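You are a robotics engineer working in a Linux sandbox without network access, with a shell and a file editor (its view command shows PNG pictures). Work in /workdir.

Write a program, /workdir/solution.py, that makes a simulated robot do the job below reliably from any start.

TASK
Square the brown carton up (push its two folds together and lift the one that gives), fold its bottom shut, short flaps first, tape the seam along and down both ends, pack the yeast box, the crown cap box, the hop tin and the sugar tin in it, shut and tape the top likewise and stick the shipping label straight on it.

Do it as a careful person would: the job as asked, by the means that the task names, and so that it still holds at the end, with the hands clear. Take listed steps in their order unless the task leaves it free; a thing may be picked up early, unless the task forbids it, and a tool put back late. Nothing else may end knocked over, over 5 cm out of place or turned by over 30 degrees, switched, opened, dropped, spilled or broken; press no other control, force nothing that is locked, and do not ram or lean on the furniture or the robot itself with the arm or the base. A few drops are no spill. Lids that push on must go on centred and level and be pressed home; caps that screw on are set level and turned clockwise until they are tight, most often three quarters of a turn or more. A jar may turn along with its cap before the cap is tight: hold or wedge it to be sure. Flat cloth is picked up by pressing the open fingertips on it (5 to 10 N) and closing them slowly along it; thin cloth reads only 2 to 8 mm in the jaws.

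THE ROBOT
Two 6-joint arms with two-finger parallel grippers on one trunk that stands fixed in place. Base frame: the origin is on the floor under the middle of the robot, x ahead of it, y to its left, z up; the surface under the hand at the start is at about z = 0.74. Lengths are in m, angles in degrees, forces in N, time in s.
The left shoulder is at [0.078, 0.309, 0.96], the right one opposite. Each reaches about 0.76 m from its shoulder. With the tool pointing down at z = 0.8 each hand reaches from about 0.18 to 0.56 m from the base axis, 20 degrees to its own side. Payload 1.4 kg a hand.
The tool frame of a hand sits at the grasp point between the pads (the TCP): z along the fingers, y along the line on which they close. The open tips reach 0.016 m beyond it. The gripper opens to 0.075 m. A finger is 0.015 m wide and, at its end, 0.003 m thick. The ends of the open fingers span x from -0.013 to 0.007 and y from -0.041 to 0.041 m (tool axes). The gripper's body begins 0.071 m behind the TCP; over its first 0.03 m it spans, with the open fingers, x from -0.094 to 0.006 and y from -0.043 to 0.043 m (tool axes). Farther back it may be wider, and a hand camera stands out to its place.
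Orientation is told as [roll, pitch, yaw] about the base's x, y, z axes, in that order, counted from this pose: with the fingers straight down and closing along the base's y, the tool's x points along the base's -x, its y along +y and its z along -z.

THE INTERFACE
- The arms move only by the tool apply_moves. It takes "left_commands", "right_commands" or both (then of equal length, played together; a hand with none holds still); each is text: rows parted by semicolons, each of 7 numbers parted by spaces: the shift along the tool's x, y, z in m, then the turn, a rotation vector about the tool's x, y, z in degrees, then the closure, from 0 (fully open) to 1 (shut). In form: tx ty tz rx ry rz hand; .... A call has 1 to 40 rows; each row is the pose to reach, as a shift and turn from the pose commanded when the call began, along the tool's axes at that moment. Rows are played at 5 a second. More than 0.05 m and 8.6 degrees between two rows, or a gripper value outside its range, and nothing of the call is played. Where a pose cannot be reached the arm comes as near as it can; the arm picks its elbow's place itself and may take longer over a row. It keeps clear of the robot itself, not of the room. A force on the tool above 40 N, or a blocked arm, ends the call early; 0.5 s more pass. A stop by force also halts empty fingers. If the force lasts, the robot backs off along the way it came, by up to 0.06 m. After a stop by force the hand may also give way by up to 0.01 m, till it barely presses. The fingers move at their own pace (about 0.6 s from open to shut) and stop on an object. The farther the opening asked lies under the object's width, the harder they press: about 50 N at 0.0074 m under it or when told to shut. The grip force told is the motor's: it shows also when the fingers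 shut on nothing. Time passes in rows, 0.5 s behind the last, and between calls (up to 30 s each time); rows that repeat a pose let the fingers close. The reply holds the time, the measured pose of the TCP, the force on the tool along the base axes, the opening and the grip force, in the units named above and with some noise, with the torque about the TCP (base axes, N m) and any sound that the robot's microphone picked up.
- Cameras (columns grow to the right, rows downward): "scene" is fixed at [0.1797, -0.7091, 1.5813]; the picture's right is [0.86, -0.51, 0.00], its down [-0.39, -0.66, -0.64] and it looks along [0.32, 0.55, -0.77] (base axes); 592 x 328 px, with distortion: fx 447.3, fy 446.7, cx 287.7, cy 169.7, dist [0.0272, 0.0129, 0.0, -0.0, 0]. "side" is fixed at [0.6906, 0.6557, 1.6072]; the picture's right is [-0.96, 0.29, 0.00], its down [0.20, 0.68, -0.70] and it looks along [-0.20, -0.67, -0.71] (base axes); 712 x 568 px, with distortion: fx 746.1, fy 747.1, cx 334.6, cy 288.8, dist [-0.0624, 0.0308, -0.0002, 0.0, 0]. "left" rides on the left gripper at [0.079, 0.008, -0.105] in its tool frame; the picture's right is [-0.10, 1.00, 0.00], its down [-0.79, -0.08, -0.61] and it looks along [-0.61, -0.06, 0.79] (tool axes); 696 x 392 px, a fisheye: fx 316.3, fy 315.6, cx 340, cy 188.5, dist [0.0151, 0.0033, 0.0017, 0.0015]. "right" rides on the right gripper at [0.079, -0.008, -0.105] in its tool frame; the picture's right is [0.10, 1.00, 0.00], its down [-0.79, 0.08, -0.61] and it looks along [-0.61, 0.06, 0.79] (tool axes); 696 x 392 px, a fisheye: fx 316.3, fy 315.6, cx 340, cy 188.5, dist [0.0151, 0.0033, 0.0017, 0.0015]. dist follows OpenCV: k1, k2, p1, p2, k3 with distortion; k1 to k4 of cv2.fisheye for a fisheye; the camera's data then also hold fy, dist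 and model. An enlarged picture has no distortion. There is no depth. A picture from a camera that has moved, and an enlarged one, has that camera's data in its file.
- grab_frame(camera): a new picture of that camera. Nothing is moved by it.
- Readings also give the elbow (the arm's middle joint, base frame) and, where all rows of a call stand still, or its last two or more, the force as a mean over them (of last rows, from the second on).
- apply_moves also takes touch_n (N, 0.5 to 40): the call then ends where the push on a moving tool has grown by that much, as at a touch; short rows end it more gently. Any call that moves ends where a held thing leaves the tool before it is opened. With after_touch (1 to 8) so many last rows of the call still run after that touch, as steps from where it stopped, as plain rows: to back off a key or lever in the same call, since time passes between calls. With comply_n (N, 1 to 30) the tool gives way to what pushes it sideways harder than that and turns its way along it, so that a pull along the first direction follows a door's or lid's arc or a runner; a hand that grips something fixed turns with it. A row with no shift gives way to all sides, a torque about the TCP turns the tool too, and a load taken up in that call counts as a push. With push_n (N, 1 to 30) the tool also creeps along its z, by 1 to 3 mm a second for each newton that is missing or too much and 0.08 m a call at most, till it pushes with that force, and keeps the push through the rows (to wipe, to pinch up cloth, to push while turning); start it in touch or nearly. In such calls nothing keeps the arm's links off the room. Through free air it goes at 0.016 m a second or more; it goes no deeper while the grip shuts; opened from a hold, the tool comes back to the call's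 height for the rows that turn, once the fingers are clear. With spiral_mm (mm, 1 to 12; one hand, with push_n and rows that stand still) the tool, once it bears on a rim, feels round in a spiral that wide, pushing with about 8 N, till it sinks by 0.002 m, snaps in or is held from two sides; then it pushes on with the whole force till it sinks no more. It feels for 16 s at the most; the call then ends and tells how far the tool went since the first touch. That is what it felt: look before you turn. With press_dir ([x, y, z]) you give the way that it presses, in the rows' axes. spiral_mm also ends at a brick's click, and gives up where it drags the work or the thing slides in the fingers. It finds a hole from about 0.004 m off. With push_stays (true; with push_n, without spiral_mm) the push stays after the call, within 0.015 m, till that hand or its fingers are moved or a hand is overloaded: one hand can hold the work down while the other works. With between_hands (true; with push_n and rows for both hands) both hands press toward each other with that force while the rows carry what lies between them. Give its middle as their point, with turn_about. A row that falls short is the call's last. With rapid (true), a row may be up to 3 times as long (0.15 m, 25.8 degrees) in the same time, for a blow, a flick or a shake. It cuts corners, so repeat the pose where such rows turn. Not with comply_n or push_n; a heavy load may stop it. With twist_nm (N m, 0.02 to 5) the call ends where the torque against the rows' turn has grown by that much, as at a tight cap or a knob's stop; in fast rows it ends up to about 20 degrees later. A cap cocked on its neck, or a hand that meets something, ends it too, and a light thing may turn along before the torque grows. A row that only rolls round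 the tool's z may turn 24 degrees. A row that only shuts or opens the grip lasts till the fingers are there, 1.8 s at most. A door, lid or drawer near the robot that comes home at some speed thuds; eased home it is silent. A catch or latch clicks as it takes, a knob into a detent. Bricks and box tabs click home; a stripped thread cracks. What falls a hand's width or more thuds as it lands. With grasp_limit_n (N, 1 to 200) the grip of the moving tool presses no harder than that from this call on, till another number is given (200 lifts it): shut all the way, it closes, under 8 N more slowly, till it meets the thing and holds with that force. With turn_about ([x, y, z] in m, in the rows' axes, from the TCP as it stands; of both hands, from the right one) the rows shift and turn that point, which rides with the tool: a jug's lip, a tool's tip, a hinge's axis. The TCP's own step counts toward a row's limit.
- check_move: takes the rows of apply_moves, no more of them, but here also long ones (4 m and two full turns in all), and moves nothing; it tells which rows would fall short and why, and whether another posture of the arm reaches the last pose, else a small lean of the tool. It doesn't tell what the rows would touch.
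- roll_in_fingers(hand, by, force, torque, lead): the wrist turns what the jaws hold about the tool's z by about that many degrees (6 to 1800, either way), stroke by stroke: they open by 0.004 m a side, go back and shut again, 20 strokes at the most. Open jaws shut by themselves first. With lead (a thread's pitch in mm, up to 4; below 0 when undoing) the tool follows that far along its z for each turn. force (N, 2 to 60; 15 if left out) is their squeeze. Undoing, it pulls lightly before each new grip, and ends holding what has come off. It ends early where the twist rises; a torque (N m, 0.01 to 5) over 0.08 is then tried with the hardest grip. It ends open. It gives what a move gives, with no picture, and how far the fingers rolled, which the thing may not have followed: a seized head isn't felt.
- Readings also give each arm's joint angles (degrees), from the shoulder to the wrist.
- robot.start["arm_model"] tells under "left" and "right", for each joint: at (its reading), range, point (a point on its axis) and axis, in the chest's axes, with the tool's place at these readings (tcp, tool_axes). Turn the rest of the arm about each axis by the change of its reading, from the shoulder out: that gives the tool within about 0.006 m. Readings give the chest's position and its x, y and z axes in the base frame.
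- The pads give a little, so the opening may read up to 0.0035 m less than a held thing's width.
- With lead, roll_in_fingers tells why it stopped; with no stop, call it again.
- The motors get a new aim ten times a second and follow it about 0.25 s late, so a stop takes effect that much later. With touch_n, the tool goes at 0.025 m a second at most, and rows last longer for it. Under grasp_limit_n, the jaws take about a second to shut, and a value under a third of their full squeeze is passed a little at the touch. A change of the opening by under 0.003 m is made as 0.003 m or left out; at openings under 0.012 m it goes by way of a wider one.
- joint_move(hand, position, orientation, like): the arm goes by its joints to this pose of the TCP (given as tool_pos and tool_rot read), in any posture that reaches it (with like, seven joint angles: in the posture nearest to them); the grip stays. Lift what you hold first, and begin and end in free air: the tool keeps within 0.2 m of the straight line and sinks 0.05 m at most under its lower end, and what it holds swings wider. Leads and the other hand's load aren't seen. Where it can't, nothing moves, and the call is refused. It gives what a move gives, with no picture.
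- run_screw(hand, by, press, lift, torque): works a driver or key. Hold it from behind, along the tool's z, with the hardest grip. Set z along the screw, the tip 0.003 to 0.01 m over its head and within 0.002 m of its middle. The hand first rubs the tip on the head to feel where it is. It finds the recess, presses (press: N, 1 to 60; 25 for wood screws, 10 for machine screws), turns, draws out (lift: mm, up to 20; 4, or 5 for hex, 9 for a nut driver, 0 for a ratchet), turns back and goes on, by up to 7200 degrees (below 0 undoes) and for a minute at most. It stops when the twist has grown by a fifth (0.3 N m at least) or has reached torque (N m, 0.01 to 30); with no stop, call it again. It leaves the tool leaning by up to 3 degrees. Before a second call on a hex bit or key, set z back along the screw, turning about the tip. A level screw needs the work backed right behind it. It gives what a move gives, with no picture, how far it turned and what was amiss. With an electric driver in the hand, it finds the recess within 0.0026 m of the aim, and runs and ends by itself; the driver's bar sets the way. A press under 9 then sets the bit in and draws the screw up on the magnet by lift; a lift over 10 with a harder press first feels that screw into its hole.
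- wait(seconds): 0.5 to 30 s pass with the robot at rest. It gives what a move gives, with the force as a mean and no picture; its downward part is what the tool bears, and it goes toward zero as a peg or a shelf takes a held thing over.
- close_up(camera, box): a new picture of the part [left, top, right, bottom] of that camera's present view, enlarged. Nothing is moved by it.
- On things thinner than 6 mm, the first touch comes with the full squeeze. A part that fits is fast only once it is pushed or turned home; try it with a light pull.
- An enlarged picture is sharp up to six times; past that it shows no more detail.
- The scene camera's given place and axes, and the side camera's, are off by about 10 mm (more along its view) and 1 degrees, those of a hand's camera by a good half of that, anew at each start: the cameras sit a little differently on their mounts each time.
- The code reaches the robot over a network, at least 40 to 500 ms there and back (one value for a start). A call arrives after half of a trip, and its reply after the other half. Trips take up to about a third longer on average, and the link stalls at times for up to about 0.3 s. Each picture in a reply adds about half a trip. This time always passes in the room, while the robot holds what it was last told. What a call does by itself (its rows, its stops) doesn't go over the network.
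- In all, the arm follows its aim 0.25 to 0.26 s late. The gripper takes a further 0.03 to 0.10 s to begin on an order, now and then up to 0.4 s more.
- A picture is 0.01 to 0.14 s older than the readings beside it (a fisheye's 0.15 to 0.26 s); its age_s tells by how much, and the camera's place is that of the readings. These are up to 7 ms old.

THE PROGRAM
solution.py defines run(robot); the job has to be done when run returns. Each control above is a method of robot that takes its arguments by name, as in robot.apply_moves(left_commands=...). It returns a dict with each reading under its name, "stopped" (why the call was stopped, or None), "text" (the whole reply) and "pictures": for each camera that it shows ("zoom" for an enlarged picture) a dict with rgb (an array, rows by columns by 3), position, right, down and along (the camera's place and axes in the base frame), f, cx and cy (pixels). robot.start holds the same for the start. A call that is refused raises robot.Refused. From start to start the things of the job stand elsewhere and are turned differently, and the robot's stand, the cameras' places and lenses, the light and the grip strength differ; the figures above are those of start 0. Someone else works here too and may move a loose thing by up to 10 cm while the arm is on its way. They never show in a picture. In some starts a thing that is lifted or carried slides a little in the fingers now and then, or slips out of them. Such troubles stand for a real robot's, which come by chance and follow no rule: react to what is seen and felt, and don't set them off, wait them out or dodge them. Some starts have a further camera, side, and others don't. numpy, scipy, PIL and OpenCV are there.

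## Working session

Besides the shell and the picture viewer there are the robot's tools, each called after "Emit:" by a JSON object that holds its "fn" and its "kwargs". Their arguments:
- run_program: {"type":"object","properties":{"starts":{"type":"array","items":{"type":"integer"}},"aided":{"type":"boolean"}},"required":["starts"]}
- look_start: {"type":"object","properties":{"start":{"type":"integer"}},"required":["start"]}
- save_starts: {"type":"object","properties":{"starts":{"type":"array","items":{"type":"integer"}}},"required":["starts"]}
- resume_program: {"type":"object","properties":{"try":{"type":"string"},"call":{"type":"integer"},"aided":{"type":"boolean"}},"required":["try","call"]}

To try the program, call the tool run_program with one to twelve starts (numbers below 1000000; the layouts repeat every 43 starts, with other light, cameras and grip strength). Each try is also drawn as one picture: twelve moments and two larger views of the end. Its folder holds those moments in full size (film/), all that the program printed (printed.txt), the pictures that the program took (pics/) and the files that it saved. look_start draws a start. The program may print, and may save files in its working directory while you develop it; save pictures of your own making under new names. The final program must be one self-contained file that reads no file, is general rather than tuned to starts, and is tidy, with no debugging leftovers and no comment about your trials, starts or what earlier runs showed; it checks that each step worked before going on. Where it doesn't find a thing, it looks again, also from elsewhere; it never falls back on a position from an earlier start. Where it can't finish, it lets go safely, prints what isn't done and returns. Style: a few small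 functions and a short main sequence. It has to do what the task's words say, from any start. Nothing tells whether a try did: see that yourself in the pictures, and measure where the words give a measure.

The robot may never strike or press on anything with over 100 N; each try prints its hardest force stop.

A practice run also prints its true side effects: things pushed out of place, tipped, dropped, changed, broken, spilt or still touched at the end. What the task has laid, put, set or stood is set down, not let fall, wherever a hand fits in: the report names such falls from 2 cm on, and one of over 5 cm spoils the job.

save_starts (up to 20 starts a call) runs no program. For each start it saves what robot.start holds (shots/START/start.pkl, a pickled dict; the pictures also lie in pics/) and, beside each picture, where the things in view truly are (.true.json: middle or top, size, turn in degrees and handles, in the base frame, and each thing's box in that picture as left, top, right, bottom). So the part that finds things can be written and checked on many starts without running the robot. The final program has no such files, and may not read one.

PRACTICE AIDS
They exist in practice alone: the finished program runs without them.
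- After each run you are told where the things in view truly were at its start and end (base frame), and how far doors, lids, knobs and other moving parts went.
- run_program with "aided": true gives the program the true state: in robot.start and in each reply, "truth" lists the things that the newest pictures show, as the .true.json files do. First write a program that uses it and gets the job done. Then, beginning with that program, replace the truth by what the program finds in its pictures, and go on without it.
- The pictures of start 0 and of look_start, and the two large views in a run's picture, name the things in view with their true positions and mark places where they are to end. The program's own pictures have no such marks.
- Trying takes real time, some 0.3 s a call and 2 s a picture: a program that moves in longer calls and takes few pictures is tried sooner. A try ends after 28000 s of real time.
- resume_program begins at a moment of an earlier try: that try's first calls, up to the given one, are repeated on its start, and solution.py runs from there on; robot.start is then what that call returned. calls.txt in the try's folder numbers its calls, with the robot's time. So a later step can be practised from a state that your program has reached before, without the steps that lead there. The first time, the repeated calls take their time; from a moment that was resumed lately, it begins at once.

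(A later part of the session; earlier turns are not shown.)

View /workdir/m.png

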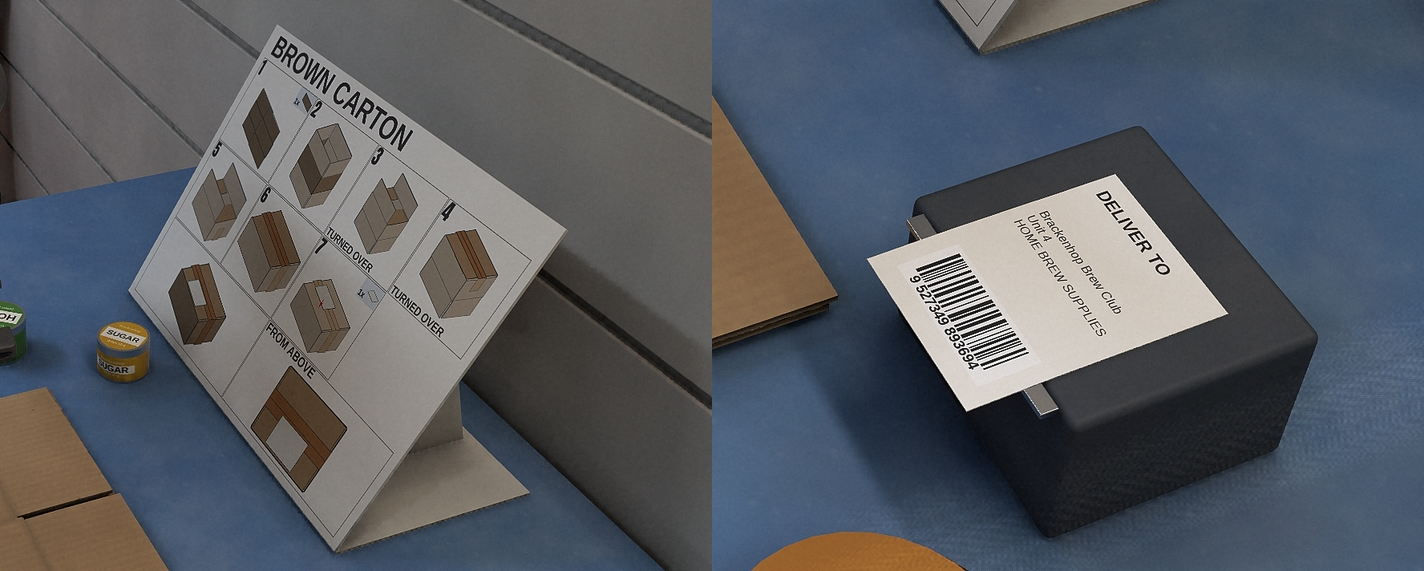

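```bash
cd /workdir; python3 -c "
from PIL import Image,ImageDraw
W=Image.new('RGB',(1800,1200))
for i,s in enumerate(range(6,30)):
    im=Image.open(f'shots/{s}/pics/000_side.png'); im.thumbnail((300,300)); ImageDraw.Draw(im).text((3,3),str(s),fill='yellow'); W.paste(im,((i%6)*300,(i//6)*245))
W.crop((0,0,1800,980)).save('m.png')"
```

```text
(no output)
```

View /workdir/m.png

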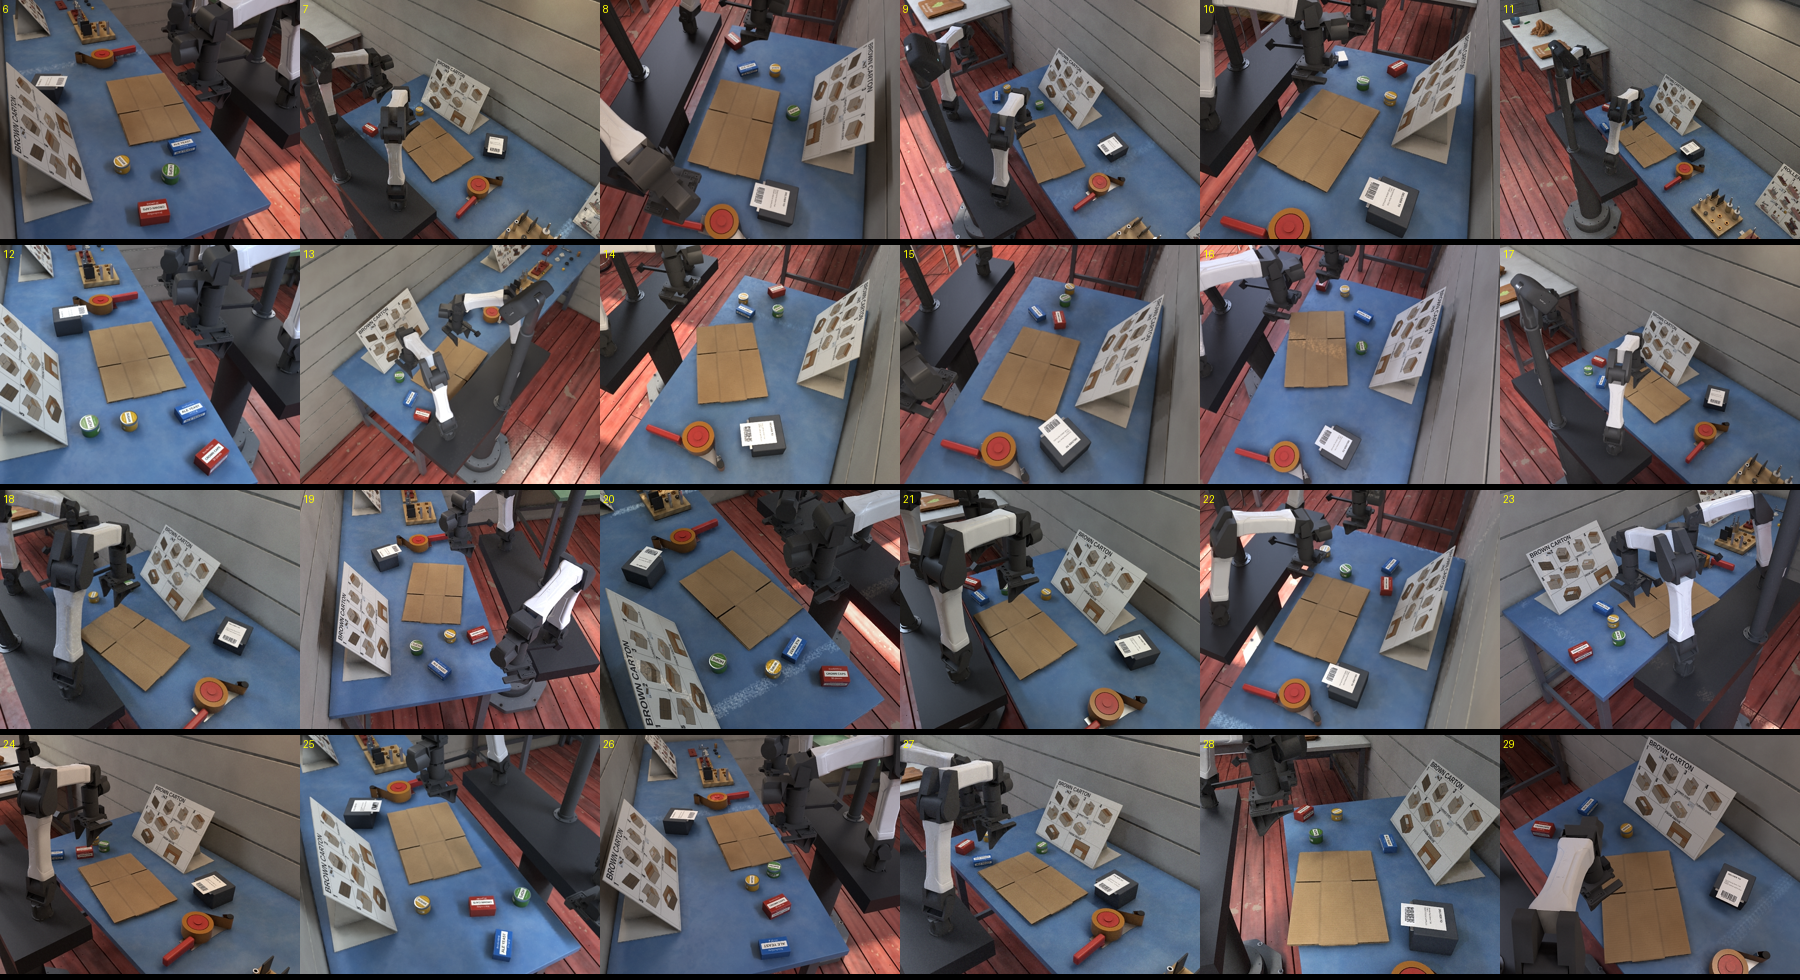

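```bash
cd /workdir; cat > solution.py <<'E'
from PIL import Image
import numpy as np
def run(robot):
    p=robot.start['pictures']['side']; H,W=p['rgb'].shape[:2]
    k=W/300
    import math
    key=round(p['position'][0],2)
    print(p['position'],W,H)
    for n,b in enumerate([[35,178,135,238],[75,185,130,235]]):
        r=robot.close_up(camera='side',box=[int(v*k) for v in b])
        Image.fromarray(r['pictures']['zoom']['rgb']).save(f'z{n}.png')
    for n,b in enumerate([[130,10,190,70],[170,30,230,90],[130,50,200,110]]):
        r=robot.close_up(camera='side',box=[int(v*k) for v in b])
        Image.fromarray(r['pictures']['zoom']['rgb']).save(f'c{n}.png')
    for n,b in enumerate([[150,160,235,230],[180,160,235,210]]):
        r=robot.close_up(camera='side',box=[int(v*k) for v in b])
        Image.fromarray(r['pictures']['zoom']['rgb']).save(f'd{n}.png')
E
```

```text
(no output)
```

Emit:
{"fn": "run_program", "kwargs": {"starts": [15,29,27], "aided": true}}

```text
start 15: the program ran to its end; ended at 4 s after 7 calls; force stops 0; side effects: none; picture: runs/005_start15/film.png
truly, at the start (base frame, m): brown carton middle [0.47, 0.005, 0.742], turned -90.0 degrees; yeast box middle [0.368, 0.215, 0.755], turned -38.0 degrees; brown carton inside top [0.425, 0.005, 0.828], turned -90.0 degrees; crown cap box middle [0.479, 0.203, 0.76], turned -63.0 degrees; hop tin middle [0.468, 0.342, 0.76], turned -127.0 degrees; sugar tin middle [0.464, 0.44, 0.759], turned 143.0 degrees; shipping label middle [0.648, -0.332, 0.815], turned -120.0 degrees; red tape gun middle [0.449, -0.448, 0.769], turned 5.0 degrees; spacer tube middle [0.38, -0.695, 0.805], turned -90.0 degrees; brown carton right bottom flap middle [0.381, -0.2, 0.745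], turned to -0.0 degrees (shut 90.0, open 0.0); spacer tube middle [0.435, -0.695, 0.805], turned -90.0 degrees; brown carton back bottom flap middle [0.377, -0.165, 0.752], turned to 0.0 degrees (shut 90.0, open 0.0); brown carton right wall middle [0.471, -0.2, 0.745], turned to 2.0 degrees (shut 90.0, open 0.0); cheek panel middle [0.495, -0.695, 0.805], turned -90.0 degrees; roller washer middle [0.38, -0.75, 0.778], turned -90.0 degrees; brown carton back wall middle [0.471, -0.165, 0.752], turned to 178.0 degrees (shut 90.0, open 0.0)
truly, at the end (base frame, m): brown carton middle [0.47, 0.005, 0.742], turned -90.0 degrees; yeast box middle [0.368, 0.215, 0.755], turned -38.0 degrees; brown carton inside top [0.425, 0.005, 0.828], turned -90.0 degrees; crown cap box middle [0.479, 0.203, 0.76], turned -63.0 degrees; hop tin middle [0.468, 0.342, 0.76], turned -127.0 degrees; sugar tin middle [0.464, 0.44, 0.759], turned 143.0 degrees; shipping label middle [0.648, -0.332, 0.815], turned -120.0 degrees; red tape gun middle [0.449, -0.448, 0.769], turned 5.0 degrees; spacer tube middle [0.38, -0.695, 0.805], turned -90.0 degrees; brown carton right bottom flap middle [0.381, -0.2, 0.745], turned to -0.0 degrees (shut 90.0, open 0.0); spacer tube middle [0.435, -0.695, 0.805], turned -90.0 degrees; brown carton back bottom flap middle [0.377, -0.165, 0.752], turned to 0.0 degrees (shut 90.0, open 0.0); brown carton right wall middle [0.471, -0.2, 0.745], turned to 2.0 degrees (shut 90.0, open 0.0); cheek panel middle [0.495, -0.695, 0.805], turned -90.0 degrees; roller washer middle [0.38, -0.75, 0.778], turned -90.0 degrees; brown carton back wall middle [0.471, -0.165, 0.752], turned to 178.0 degrees (shut 90.0, open 0.0)
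truly, parts that move: brown carton right bottom flap turns from 90 (shut) to 0 (open) degrees: -0 at the start, -0 to -0 on the way, -0 at the end; brown carton back bottom flap turns from 90 (shut) to 0 (open) degrees: 0 at the start, 0 to 0 on the way, 0 at the end; brown carton right wall turns from 90 (shut) to 0 (open) degrees: 2 at the start, 2 to 2 on the way, 2 at the end; brown carton back wall turns from 90 (shut) to 0 (open) degrees: 178 at the start, 178 to 178 on the way, 178 at the end
[ 0.6949 -0.6141  1.5726] 712 568

start 29: the program ran to its end; ended at 4 s after 7 calls; force stops 0; side effects: none; picture: runs/005_start29/film.png
truly, at the start (base frame, m): yeast box middle [0.553, 0.4, 0.755], turned 19.0 degrees; brown carton inside top [0.45, 0.012, 0.828], turned -124.0 degrees; crown cap box middle [0.341, 0.412, 0.76], turned -52.0 degrees; hop tin middle [0.454, 0.239, 0.76], turned -149.0 degrees; sugar tin middle [0.594, 0.184, 0.759], turned -178.0 degrees; shipping label middle [0.681, -0.274, 0.815], turned -70.0 degrees; brown carton back bottom flap middle [0.314, -0.1, 0.752], turned to 0.0 degrees (shut 90.0, open 0.0); brown carton right bottom flap middle [0.297, -0.132, 0.745], turned to -0.0 degrees (shut 90.0, open 0.0); brown carton back wall middle [0.391, -0.153, 0.752], turned to 178.0 degrees (shut 90.0, open 0.0); brown carton front bottom flap middle [0.409, 0.04, 0.742], turned to 0.0 degrees (shut 90.0, open 0.0); brown carton right wall middle [0.371, -0.183, 0.745], turned to 2.0 degrees (shut 90.0, open 0.0); brown carton left bottom flap middle [0.433, 0.067, 0.749], turned to 0.0 degrees (shut 90.0, open 0.0); brown carton left wall middle [0.507, 0.016, 0.749], turned to 2.0 degrees (shut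 90.0, open 0.0); brown carton back top flap middle [0.469, -0.206, 0.752], turned to 0.0 degrees (shut 90.0, open 0.0); brown carton right top flap middle [0.446, -0.233, 0.745], turned to -0.0 degrees (shut 90.0, open 0.0); brown carton front top flap middle [0.564, -0.066, 0.742], turned to 0.0 degrees (shut 90.0, open 0.0)
truly, at the end (base frame, m): yeast box middle [0.553, 0.4, 0.755], turned 19.0 degrees; brown carton inside top [0.45, 0.012, 0.828], turned -124.0 degrees; crown cap box middle [0.341, 0.412, 0.76], turned -52.0 degrees; hop tin middle [0.454, 0.239, 0.76], turned -149.0 degrees; sugar tin middle [0.594, 0.184, 0.759], turned -178.0 degrees; shipping label middle [0.681, -0.274, 0.815], turned -70.0 degrees; brown carton back bottom flap middle [0.314, -0.1, 0.752], turned to 0.0 degrees (shut 90.0, open 0.0); brown carton right bottom flap middle [0.297, -0.132, 0.745], turned to -0.0 degrees (shut 90.0, open 0.0); brown carton back wall middle [0.391, -0.153, 0.752], turned to 178.0 degrees (shut 90.0, open 0.0); brown carton front bottom flap middle [0.409, 0.04, 0.742], turned to 0.0 degrees (shut 90.0, open 0.0); brown carton right wall middle [0.371, -0.183, 0.745], turned to 2.0 degrees (shut 90.0, open 0.0); brown carton left bottom flap middle [0.433, 0.067, 0.749], turned to 0.0 degrees (shut 90.0, open 0.0); brown carton left wall middle [0.507, 0.016, 0.749], turned to 2.0 degrees (shut 90.0, open 0.0); brown carton back top flap middle [0.469, -0.206, 0.752], turned to 0.0 degrees (shut 90.0, open 0.0); brown carton right top flap middle [0.446, -0.233, 0.745], turned to -0.0 degrees (shut 90.0, open 0.0); brown carton front top flap middle [0.564, -0.066, 0.742], turned to 0.0 degrees (shut 90.0, open 0.0)
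truly, parts that move: brown carton back bottom flap turns from 90 (shut) to 0 (open) degrees: 0 at the start, 0 to 0 on the way, 0 at the end; brown carton right bottom flap turns from 90 (shut) to 0 (open) degrees: -0 at the start, -0 to -0 on the way, -0 at the end; brown carton back wall turns from 90 (shut) to 0 (open) degrees: 178 at the start, 178 to 178 on the way, 178 at the end; brown carton front bottom flap turns from 90 (shut) to 0 (open) degrees: 0 at the start, 0 to 0 on the way, 0 at the end; brown carton right wall turns from 90 (shut) to 0 (open) degrees: 2 at the start, 2 to 2 on the way, 2 at the end; brown carton left bottom flap turns from 90 (shut) to 0 (open) degrees: 0 at the start, 0 to 0 on the way, 0 at the end; brown carton left wall turns from 90 (shut) to 0 (open) degrees: 2 at the start, 2 to 2 on the way, 2 at the end; brown carton back top flap turns from 90 (shut) to 0 (open) degrees: 0 at the start, 0 to 0 on the way, 0 at the end
[ 0.1655 -0.3999  1.6663] 712 568

start 27: the program ran to its end; ended at 2 s after 7 calls; force stops 0; side effects: none; picture: runs/005_start27/film.png
truly, at the start (base frame, m): brown carton middle [0.48, -0.075, 0.742], turned -90.0 degrees; yeast box middle [0.4, 0.096, 0.755], turned -21.0 degrees; brown carton inside top [0.435, -0.075, 0.828], turned -90.0 degrees; crown cap box middle [0.386, 0.245, 0.76], turned -158.0 degrees; hop tin middle [0.671, 0.009, 0.76], turned 14.0 degrees; sugar tin middle [0.524, 0.264, 0.759], turned 95.0 degrees; shipping label middle [0.665, -0.43, 0.815], turned -90.0 degrees; brown carton left bottom flap middle [0.39, -0.04, 0.749], turned to 0.0 degrees (shut 90.0, open 0.0); brown carton back bottom flap middle [0.386, -0.245, 0.752],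 turned to 0.0 degrees (shut 90.0, open 0.0); brown carton front bottom flap middle [0.386, -0.075, 0.742], turned to 0.0 degrees (shut 90.0, open 0.0); brown carton left wall middle [0.48, -0.04, 0.749], turned to 2.0 degrees (shut 90.0, open 0.0); brown carton right bottom flap middle [0.39, -0.28, 0.745], turned to -0.0 degrees (shut 90.0, open 0.0); brown carton back wall middle [0.48, -0.245, 0.752], turned to 178.0 degrees (shut 90.0, open 0.0); brown carton right wall middle [0.48, -0.28, 0.745], turned to 2.0 degrees (shut 90.0, open 0.0); brown carton left top flap middle [0.57, -0.04, 0.749], turned to 0.0 degrees (shut 90.0, open 0.0); brown carton front top flap middle [0.574, -0.075, 0.742], turned to 0.0 degrees (shut 90.0, open 0.0)
truly, at the end (base frame, m): brown carton middle [0.48, -0.075, 0.742], turned -90.0 degrees; yeast box middle [0.4, 0.096, 0.755], turned -21.0 degrees; brown carton inside top [0.435, -0.075, 0.828], turned -90.0 degrees; crown cap box middle [0.386, 0.245, 0.76], turned -158.0 degrees; hop tin middle [0.671, 0.009, 0.76], turned 14.0 degrees; sugar tin middle [0.524, 0.264, 0.759], turned 95.0 degrees; shipping label middle [0.665, -0.43, 0.815], turned -90.0 degrees; brown carton left bottom flap middle [0.39, -0.04, 0.749], turned to 0.0 degrees (shut 90.0, open 0.0); brown carton back bottom flap middle [0.386, -0.245, 0.752], turned to 0.0 degrees (shut 90.0, open 0.0); brown carton front bottom flap middle [0.386, -0.075, 0.742], turned to 0.0 degrees (shut 90.0, open 0.0); brown carton left wall middle [0.48, -0.04, 0.749], turned to 2.0 degrees (shut 90.0, open 0.0); brown carton right bottom flap middle [0.39, -0.28, 0.745], turned to -0.0 degrees (shut 90.0, open 0.0); brown carton back wall middle [0.48, -0.245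, 0.752], turned to 178.0 degrees (shut 90.0, open 0.0); brown carton right wall middle [0.48, -0.28, 0.745], turned to 2.0 degrees (shut 90.0, open 0.0); brown carton left top flap middle [0.57, -0.04, 0.749], turned to 0.0 degrees (shut 90.0, open 0.0); brown carton front top flap middle [0.574, -0.075, 0.742], turned to 0.0 degrees (shut 90.0, open 0.0)
truly, parts that move: brown carton left bottom flap turns from 90 (shut) to 0 (open) degrees: 0 at the start, 0 to 0 on the way, 0 at the end; brown carton back bottom flap turns from 90 (shut) to 0 (open) degrees: 0 at the start, 0 to 0 on the way, 0 at the end; brown carton front bottom flap turns from 90 (shut) to 0 (open) degrees: 0 at the start, 0 to 0 on the way, 0 at the end; brown carton left wall turns from 90 (shut) to 0 (open) degrees: 2 at the start, 2 to 2 on the way, 2 at the end; brown carton right bottom flap turns from 90 (shut) to 0 (open) degrees: -0 at the start, -0 to -0 on the way, -0 at the end; brown carton back wall turns from 90 (shut) to 0 (open) degrees: 178 at the start, 178 to 178 on the way, 178 at the end; brown carton right wall turns from 90 (shut) to 0 (open) degrees: 2 at the start, 2 to 2 on the way, 2 at the end; brown carton left top flap turns from 90 (shut) to 0 (open) degrees: 0 at the start, 0 to 0 on the way, 0 at the end
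[-0.1006 -1.0144  1.5468] 712 568
```

```bash
cd /workdir; cat > mont.py <<'E'
import sys
from PIL import Image,ImageDraw
def mont(files,cols=3,w=600,out='/workdir/m.png',label=True):
    ims=[Image.open(f).convert('RGB') for f in files]
    ims=[i.resize((w,int(i.height*w/i.width)),Image.LANCZOS) for i in ims]
    h=max(i.height for i in ims); rows=(len(ims)+cols-1)//cols
    W=Image.new('RGB',(w*cols,h*rows))
    for k,(i,f) in enumerate(zip(ims,files)):
        if label: ImageDraw.Draw(i).text((3,3),f.split('/')[-1],fill='yellow')
        W.paste(i,((k%cols)*w,(k//cols)*h))
    W.save(out)
if __name__=='__main__':
    mont(sys.argv[3:],int(sys.argv[1]),int(sys.argv[2]))
E
python3 mont.py 3 640 runs/005_start15/z0.png runs/005_start15/z1.png runs/005_start27/d0.png runs/005_start29/c[012].png; grep -h -o '{"name": "red tape gun[^}]*}' shots/15/pics/*.true.json shots/27/pics/*.true.json| head; python3 -c "
import json,glob
for s in range(43):
  for f in glob.glob(f'shots/{s}/pics/*.true.json'):
    g=[t for t in json.load(open(f))['things'] if 'gun' in t['name']]
    if g: print(s,g[0]['centre'],g[0]['yaw'],end='; ');G=g;break
print(G)
"
```

```text
{"name": "red tape gun", "centre": [0.449, -0.448, 0.769], "size": [0.307, 0.125, 0.058], "yaw": 5.0, "tilt": 0, "foot_top_z": [0.74, 0.798], "handles": [[0.357, -0.473, 0.769]], "box": [-29, 238, 19, 308]}
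{"name": "red tape gun", "centre": [0.449, -0.448, 0.769], "size": [0.307, 0.125, 0.058], "yaw": 5.0, "tilt": 0, "foot_top_z": [0.74, 0.798], "handles": [[0.357, -0.473, 0.769]], "box": [282, 43, 369, 259]}
{"name": "red tape gun", "centre": [0.449, -0.448, 0.769], "size": [0.307, 0.125, 0.058], "yaw": 5.0, "tilt": 0, "foot_top_z": [0.74, 0.798], "handles": [[0.357, -0.473, 0.769]], "box": [305, 23, 398, 65]}
{"name": "red tape gun", "centre": [0.449, -0.448, 0.769], "size": [0.307, 0.125, 0.058], "yaw": 5.0, "tilt": 0, "foot_top_z": [0.74, 0.798], "handles": [[0.357, -0.473, 0.769]], "box": [95, 442, 309, 570]}
4 [0.449, -0.498, 0.769] 5.0; 8 [0.399, -0.448, 0.769] 5.0; 15 [0.449, -0.448, 0.769] 5.0; 33 [0.399, -0.448, 0.769] 5.0; 34 [0.399, -0.448, 0.769] 5.0; [{'name': 'red tape gun', 'centre': [0.399, -0.448, 0.769], 'size': [0.307, 0.125, 0.058], 'yaw': 5.0, 'tilt': 0, 'foot_top_z': [0.74, 0.798], 'handles': [[0.307, -0.473, 0.769]], 'box': [358, 185, 458, 227]}]
```

View /workdir/m.png

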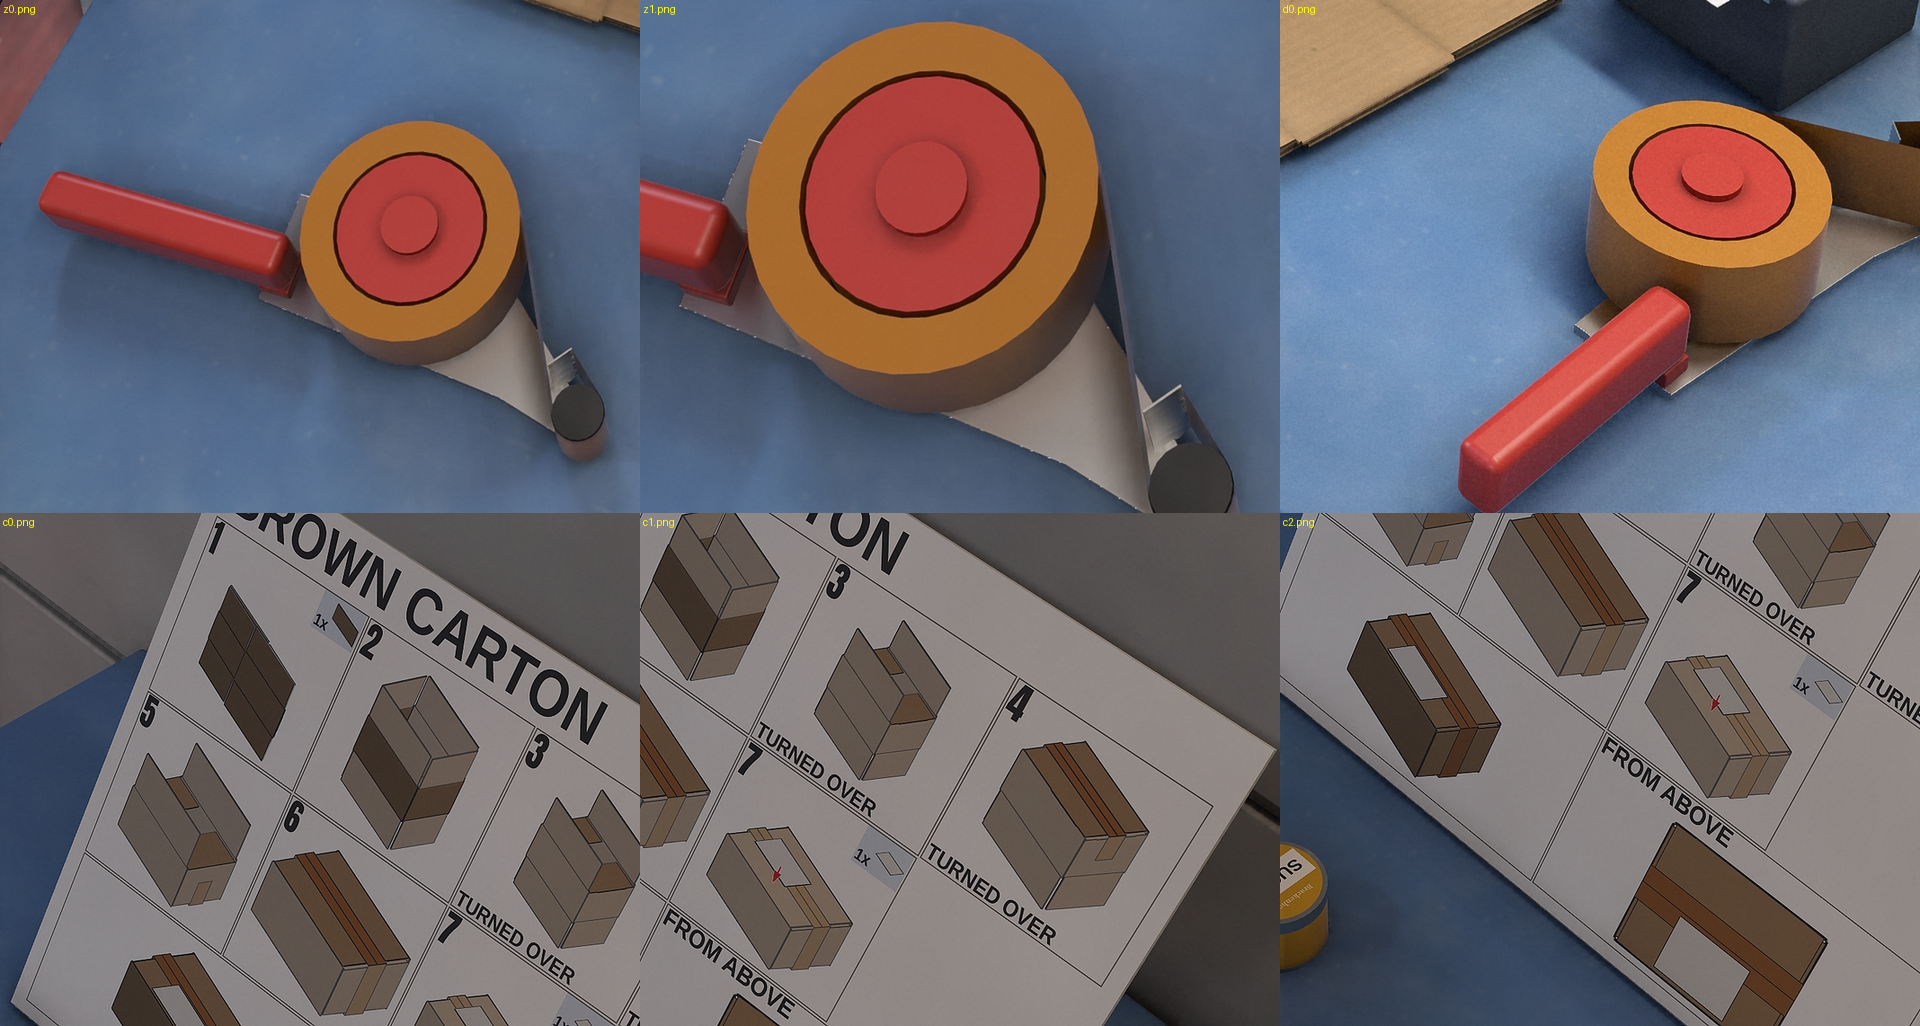

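```bash
mkdir -p /workdir/dev && cd /workdir/dev; cat > kin.py <<'E'
import numpy as np
from scipy.spatial.transform import Rotation as Rot
R0=np.diag([-1.,1.,-1.])
def rv(v): return Rot.from_rotvec(np.asarray(v,float)).as_matrix()
def rot(axis,deg):
    a=np.asarray({'x':(1,0,0),'y':(0,1,0),'z':(0,0,1)}[axis] if isinstance(axis,str) else axis,float)
    return rv(a/np.linalg.norm(a)*np.radians(deg))
def logr(R): return Rot.from_matrix(R).as_rotvec()
def rpy(r): return Rot.from_euler('xyz',r,degrees=True).as_matrix()@R0
def to_rpy(R):
    import warnings
    with warnings.catch_warnings():
        warnings.simplefilter('ignore')
        return Rot.from_matrix(R@R0).as_euler('xyz',degrees=True)
def T(p,R):
    M=np.eye(4);M[:3,:3]=R;M[:3,3]=p;return M
def unit(v):
    v=np.asarray(v,float);return v/np.linalg.norm(v)
def frame(z,y):
    z=unit(z);y=np.asarray(y,float);y=unit(y-z*(y@z));return np.c_[np.cross(y,z),y,z]
J=[0,1,3,4,5,6]
def skew(a): return np.array([[0,-a[2],a[1]],[a[2],0,-a[0]],[-a[1],a[0],0]])
class Kin:
    def __init__(s,start,hand):
        m=start['arm_model'][hand];c=np.array(start['chest position'])
        s.q0=np.radians(m['at'])[J];s.lim=np.radians(m['range'])[J]
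        s.pt=np.array(m['point'])[J]+c;s.ax=np.array([unit(m['axis'][j]) for j in J])
        u,_,v=np.linalg.svd(np.array(m['tool_axes']).T)
        s.T0=T(np.array(m['tcp'])+c,u@v)
        s.K=[skew(a) for a in s.ax];s.K2=[k@k for k in s.K]
    def chain(s,q):
        R=np.eye(3);t=np.zeros(3);P=[];A=[]
        for i in range(6):
            P.append(R@s.pt[i]+t);A.append(R@s.ax[i])
            d=q[i]-s.q0[i];Ri=np.eye(3)+np.sin(d)*s.K[i]+(1-np.cos(d))*s.K2[i]
            t=t+R@(s.pt[i]-Ri@s.pt[i]);R=R@Ri
        return T(R@s.T0[:3,3]+t,R@s.T0[:3,:3]),np.array(P),np.array(A)
    def fk(s,q): return s.chain(q)[0]
    def ik(s,M,q=None,it=40):
        q=s.q0.copy() if q is None else np.array(q,float)
        for _ in range(it):
            F,P,A=s.chain(q)
            e=np.r_[M[:3,3]-F[:3,3],.2*logr(M[:3,:3]@F[:3,:3].T)]
            if e@e<1e-9:break
            Jm=np.r_[np.cross(A,F[:3,3]-P).T,.2*A.T]
            d=Jm.T@np.linalg.solve(Jm@Jm.T+1e-4*np.eye(6),e)
            q=np.clip(q+d*min(1,.5/np.abs(d).max()),s.lim[:,0],s.lim[:,1])
        return q,np.linalg.norm(e)
E
cat > t0.py <<'E'
from kin import *
import pickle
np.set_printoptions(precision=4,suppress=True,linewidth=150)
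for s in (0,1,2,3):
  st=pickle.load(open(f'../shots/{s}/start.pkl','rb'))
  print(st['chest position'],st['left_tool_pos'],st['right_tool_pos'],st['left_tool_rot'],st['right_tool_rot'])
  for h in('left','right'):
    k=Kin(st,h)
    print(np.abs(k.T0[:3,:3]-rpy(st[h+'_tool_rot'])).max())
    if s==0:
        F,P,A=k.chain(np.radians([0,0,90,0,90,0]));print(F,P,A,sep='\n')
E
python3 t0.py
cd ..; cat > solution.py <<'E'
import time
def run(robot):
    def show(r): print(r['text'],list(r['pictures']),[k for k in r if k not in robot.start],flush=True)
    t=time.time()
    show(robot.apply_moves(right_commands='0 0 0 0 0 0 0; 0 0 0 0 0 0 0'));print(time.time()-t)
    show(robot.apply_moves(right_commands=';'.join(f'0 0 {0.01*i} 0 0 0 1' for i in range(1,40)),touch_n=8));print(time.time()-t)
    show(robot.check_move(right_commands='-0.6 0 0 0 0 0 1'));print(time.time()-t)
    show(robot.joint_move(hand='right',position=[.35,-.2,.95],orientation=[0,0,0]));print(time.time()-t)
    show(robot.grab_frame(camera='right'));print(time.time()-t)
E
```

```text
[-0.0001, -0.0001, 0.9599] [0.2786, 0.4376, 0.9576] [0.2803, -0.1815, 1.0288] [1.2, 0.2, 0.2] [0.5, -0.2, -0.1]
0.0007375400737579738
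[[-0.0001 -0.0001  1.      0.5651]
 [ 0.0001  1.      0.0001  0.3   ]
 [-1.      0.0001 -0.0001  1.2399]
 [ 0.      0.      0.      1.    ]]
[[0.0599 0.2999 0.919 ]
 [0.0799 0.2999 0.9599]
 [0.0799 0.2999 1.2239]
 [0.3248 0.2999 1.2839]
 [0.3989 0.2999 1.3234]
 [0.4342 0.3    1.284 ]]
[[ 0.      0.     -1.    ]
 [-0.      1.      0.    ]
 [-0.      1.      0.    ]
 [-0.      1.     -0.    ]
 [ 0.0001  0.      1.    ]
 [-1.     -0.0001  0.0001]]
0.0008002258945632047
[[ 0.      0.0001  1.      0.5652]
 [-0.      1.     -0.0001 -0.3002]
 [-1.     -0.      0.      1.24  ]
 [ 0.      0.      0.      1.    ]]
[[ 0.0599 -0.3001  0.919 ]
 [ 0.0799 -0.3001  0.9599]
 [ 0.0799 -0.3001  1.2239]
 [ 0.3249 -0.3001  1.2839]
 [ 0.3989 -0.3001  1.3235]
 [ 0.4342 -0.3001  1.284 ]]
[[ 0.      0.      1.    ]
 [ 0.0001  1.      0.    ]
 [ 0.0001  1.      0.    ]
 [ 0.0001  1.     -0.    ]
 [-0.      0.     -1.    ]
 [ 1.     -0.0001  0.    ]]
[-0.0001, -0.0, 0.9601] [0.3179, 0.2355, 1.0248] [0.2708, -0.0432, 0.9589] [0.4, 0.2, 0.1] [-0.1, -0.4, 0.1]
0.0007977724239936739
0.0005900998206956631
[0.0001, -0.0002, 0.96] [0.3106, 0.2422, 0.9596] [0.2738, -0.0039, 0.9588] [-0.7, 0.0, 0.0] [0.1, -0.3, 0.2]
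0.0008522877039849292
0.0008972281711920852
[-0.0, -0.0002, 0.96] [0.2978, 0.3374, 0.9586] [0.2676, -0.0417, 0.9583] [0.3, -0.1, -0.4] [-1.1, 0.5, 0.5]
0.000723134562056354
0.0011592360451675322
```

Emit:
{"fn": "run_program", "kwargs": {"starts": [8], "aided": true}}

```text
start 8: the program ran to its end; ended at 11 s after 5 calls; force stops 0; side effects: none; picture: runs/006_start8/film.png
truly, at the start (base frame, m): brown carton middle [0.38, 0.025, 0.742], turned -90.0 degrees; yeast box middle [0.347, 0.226, 0.755], turned 36.0 degrees; brown carton inside top [0.335, 0.025, 0.828], turned -90.0 degrees; crown cap box middle [0.239, 0.373, 0.76], turned 145.0 degrees; hop tin middle [0.586, 0.04, 0.76], turned -139.0 degrees; sugar tin middle [0.471, 0.241, 0.759], turned -167.0 degrees; shipping label middle [0.565, -0.33, 0.815], turned -90.0 degrees; red tape gun middle [0.399, -0.448, 0.769], turned 5.0 degrees; brown carton left wall middle [0.38, 0.06, 0.749], turned to 2.0 degrees (shut 90.0, open 0.0); brown carton left bottom flap middle [0.29, 0.06, 0.749], turned to 0.0 degrees (shut 90.0, open 0.0); brown carton left top flap middle [0.47, 0.06, 0.749], turned to 0.0 degrees (shut 90.0, open 0.0); brown carton front bottom flap middle [0.286, 0.025, 0.742], turned to 0.0 degrees (shut 90.0, open 0.0); spacer tube middle [0.33, -0.695, 0.805], turned -90.0 degrees; brown carton front top flap middle [0.474, 0.025, 0.742], turned to 0.0 degrees (shut 90.0, open 0.0); spacer tube middle [0.385, -0.695, 0.805], turned -90.0 degrees; brown carton right bottom flap middle [0.29, -0.18, 0.745], turned to -0.0 degrees (shut 90.0, open 0.0)
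truly, at the end (base frame, m): brown carton middle [0.38, 0.025, 0.742], turned -90.0 degrees; yeast box middle [0.347, 0.226, 0.755], turned 36.0 degrees; brown carton inside top [0.335, 0.025, 0.828], turned -90.0 degrees; crown cap box middle [0.239, 0.373, 0.76], turned 145.0 degrees; hop tin middle [0.586, 0.04, 0.76], turned -139.0 degrees; sugar tin middle [0.471, 0.241, 0.759], turned -167.0 degrees; shipping label middle [0.565, -0.33, 0.815], turned -90.0 degrees; brown carton back wall middle [0.38, -0.145, 0.752], turned to 178.0 degrees (shut 90.0, open 0.0); brown carton right wall middle [0.38, -0.18, 0.745], turned to 2.0 degrees (shut 90.0, open 0.0); brown carton right bottom flap middle [0.29, -0.18, 0.745], turned to -0.0 degrees (shut 90.0, open 0.0); brown carton back bottom flap middle [0.286, -0.145, 0.752], turned to 0.0 degrees (shut 90.0, open 0.0); brown carton right top flap middle [0.47, -0.18, 0.745], turned to -0.0 degrees (shut 90.0, open 0.0); brown carton back top flap middle [0.474, -0.145, 0.752], turned to 0.0 degrees (shut 90.0, open 0.0); brown carton left wall middle [0.38, 0.06, 0.749], turned to 2.0 degrees (shut 90.0, open 0.0); brown carton left bottom flap middle [0.29, 0.06, 0.749], turned to 0.0 degrees (shut 90.0, open 0.0); brown carton left top flap middle [0.47, 0.06, 0.749], turned to 0.0 degrees (shut 90.0, open 0.0)
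truly, parts that move: brown carton left wall turns from 90 (shut) to 0 (open) degrees: 2 at the start, 2 to 2 on the way, 2 at the end; brown carton left bottom flap turns from 90 (shut) to 0 (open) degrees: 0 at the start, 0 to 0 on the way, 0 at the end; brown carton left top flap turns from 90 (shut) to 0 (open) degrees: 0 at the start, 0 to 0 on the way, 0 at the end; brown carton front bottom flap turns from 90 (shut) to 0 (open) degrees: 0 at the start, 0 to 0 on the way, 0 at the end; brown carton front top flap turns from 90 (shut) to 0 (open) degrees: 0 at the start, 0 to 0 on the way, 0 at the end; brown carton right bottom flap turns from 90 (shut) to 0 (open) degrees: -0 at the start, -0 to -0 on the way, -0 at the end; brown carton right wall turns from 90 (shut) to 0 (open) degrees: 2 at the start, 2 to 2 on the way, 2 at the end; brown carton back bottom flap turns from 90 (shut) to 0 (open) degrees: 0 at the start, 0 to 0 on the way, 0 at the end
.2, -0.11]
right_ft_torque: [0.02, 0.0, -0.01]
right_finger_gap: 0.075
right_grip_force: 0.0
right_joint angles: [-24.8, 5.5, 0.0, 104.1, 70.1, 90.8, -24.6]
right_elbow: [0.1009, -0.3192, 1.2231]
right joints allow a turn about the tool's z of: [150.0, -90.0]
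chest position: [-0.0, -0.0001, 0.96]
chest axes: [[1.0, 0.0, 0.0], [0.0, 1.0, 0.0], [0.0, 0.0, 1.0]] [] ['left_mean force', 'right_mean force', "right joints allow a turn about the tool's z of"]
1.511448860168457
time_s: 10.1
left_tool_pos: [0.3376, 0.208, 0.9579]
left_tool_rot: [-0.2, -0.5, 0.1]
left_contact_force: [-0.2, 0.2, -0.3]
left_ft_torque: [0.0, 0.0, 0.04]
left_finger_gap: 0.075
left_grip_force: 0.0
left_joint angles: [15.9, 13.3, 0.0, 94.6, 71.6, 89.9, 16.0]
left_elbow: [0.1379, 0.2781, 1.217]
right_tool_pos: [0.2856, -0.4306, 0.7566]
right_tool_rot: [-0.9, 0.0, -0.4]
right_contact_force: [-0.2, 0.0, 1.0]
right_ft_torque: [-0.02, 0.05, -0.03]
right_finger_gap: 0.0
right_grip_force: 42.6
right_joint angles: [-25.5, 27.3, 0.0, 128.0, 24.3, 90.8, -25.1]
right_elbow: [0.1869, -0.3609, 1.1949]
right joints allow a turn about the tool's z of: [150.0, -90.0]
chest position: [-0.0, -0.0001, 0.96]
chest axes: [[1.0, 0.0, 0.0], [0.0, 1.0, 0.0], [0.0, 0.0, 1.0]]
stopped in row 22 (right hand): the force on the tool changed by as much as was asked; the commanded pose now lies on the row's line, as far along as the tool got [] ["right joints allow a turn about the tool's z of", 'stopped in row 22 (right hand)']
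16.207979917526245
right hand would fall short: row 1 (row 1: the arm can't take that pose from this posture; short by 0.351 m and 0.0 degrees; no clear posture reaches the last pose from here) [] ['right hand would fall short']
16.944210529327393
time_s: 11.4
left_tool_pos: [0.3377, 0.2082, 0.958]
left_tool_rot: [-0.2, -0.5, 0.1]
left_contact_force: [1.1, -0.5, 0.4]
left_ft_torque: [-0.03, 0.02, 0.03]
left_finger_gap: 0.075
left_grip_force: 0.1
left_joint angles: [15.9, 13.3, 0.0, 94.6, 71.6, 89.9, 16.0]
left_elbow: [0.1379, 0.2781, 1.217]
right_tool_pos: [0.3494, -0.1994, 0.9466]
right_tool_rot: [-0.1, 0.1, 0.5]
right_contact_force: [0.6, -0.3, -0.5]
right_ft_torque: [0.0, -0.09, 0.08]
right_finger_gap: 0.0
right_grip_force: 42.1
right_joint angles: [16.9, 17.2, 0.0, 92.3, 70.6, 90.0, 16.4]
right_elbow: [0.154, -0.271, 1.2118]
chest position: [-0.0, -0.0, 0.96]
chest axes: [[1.0, 0.0, 0.0], [0.0, 1.0, 0.0], [0.0, 0.0, 1.0]] [] []
18.971829652786255
taken ['right'] ['taken']
20.311453580856323
```

```bash
cd /workdir; head -20 runs/006_start8/printed.txt | tail -12; cat runs/006_start8/calls.txt; python3 mont.py 2 700 runs/006_start8/pics/005_right.png runs/006_start8/film/09*.png
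```

```text
left_joint angles: [15.9, 13.3, 0.0, 94.6, 71.6, 89.9, 16.0]
left_elbow: [0.1379, 0.2781, 1.217]
right_tool_pos: [0.2851, -0.4264, 0.9569]
right_tool_rot: [-0.8, 0.1, -0.2]
right_contact_force: [-0.6, -0.4, 0.4]
right_mean force: [0.01, 0.2, -0.11]
right_ft_torque: [0.02, 0.0, -0.01]
right_finger_gap: 0.075
right_grip_force: 0.0
right_joint angles: [-24.8, 5.5, 0.0, 104.1, 70.1, 90.8, -24.6]
right_elbow: [0.1009, -0.3192, 1.2231]
right joints allow a turn about the tool's z of: [150.0, -90.0]
1 1.0 s apply_moves
2 10.1 s apply_moves
3 10.2 s check_move
4 11.4 s joint_move
5 11.4 s grab_frameTraceback (most recent call last):
  File "/workdir/mont.py", line 13, in <module>
    mont(sys.argv[3:],int(sys.argv[1]),int(sys.argv[2]))
    ~~~~^^^^^^^^^^^^^^^^^^^^^^^^^^^^^^^^^^^^^^^^^^^^^^^^
  File "/workdir/mont.py", line 4, in mont
    ims=[Image.open(f).convert('RGB') for f in files]
         ~~~~~~~~~~^^^
    fp = builtins.open(filename, "rb")
FileNotFoundError: [Errno 2] No such file or directory: 'runs/006_start8/pics/005_right.png'
```

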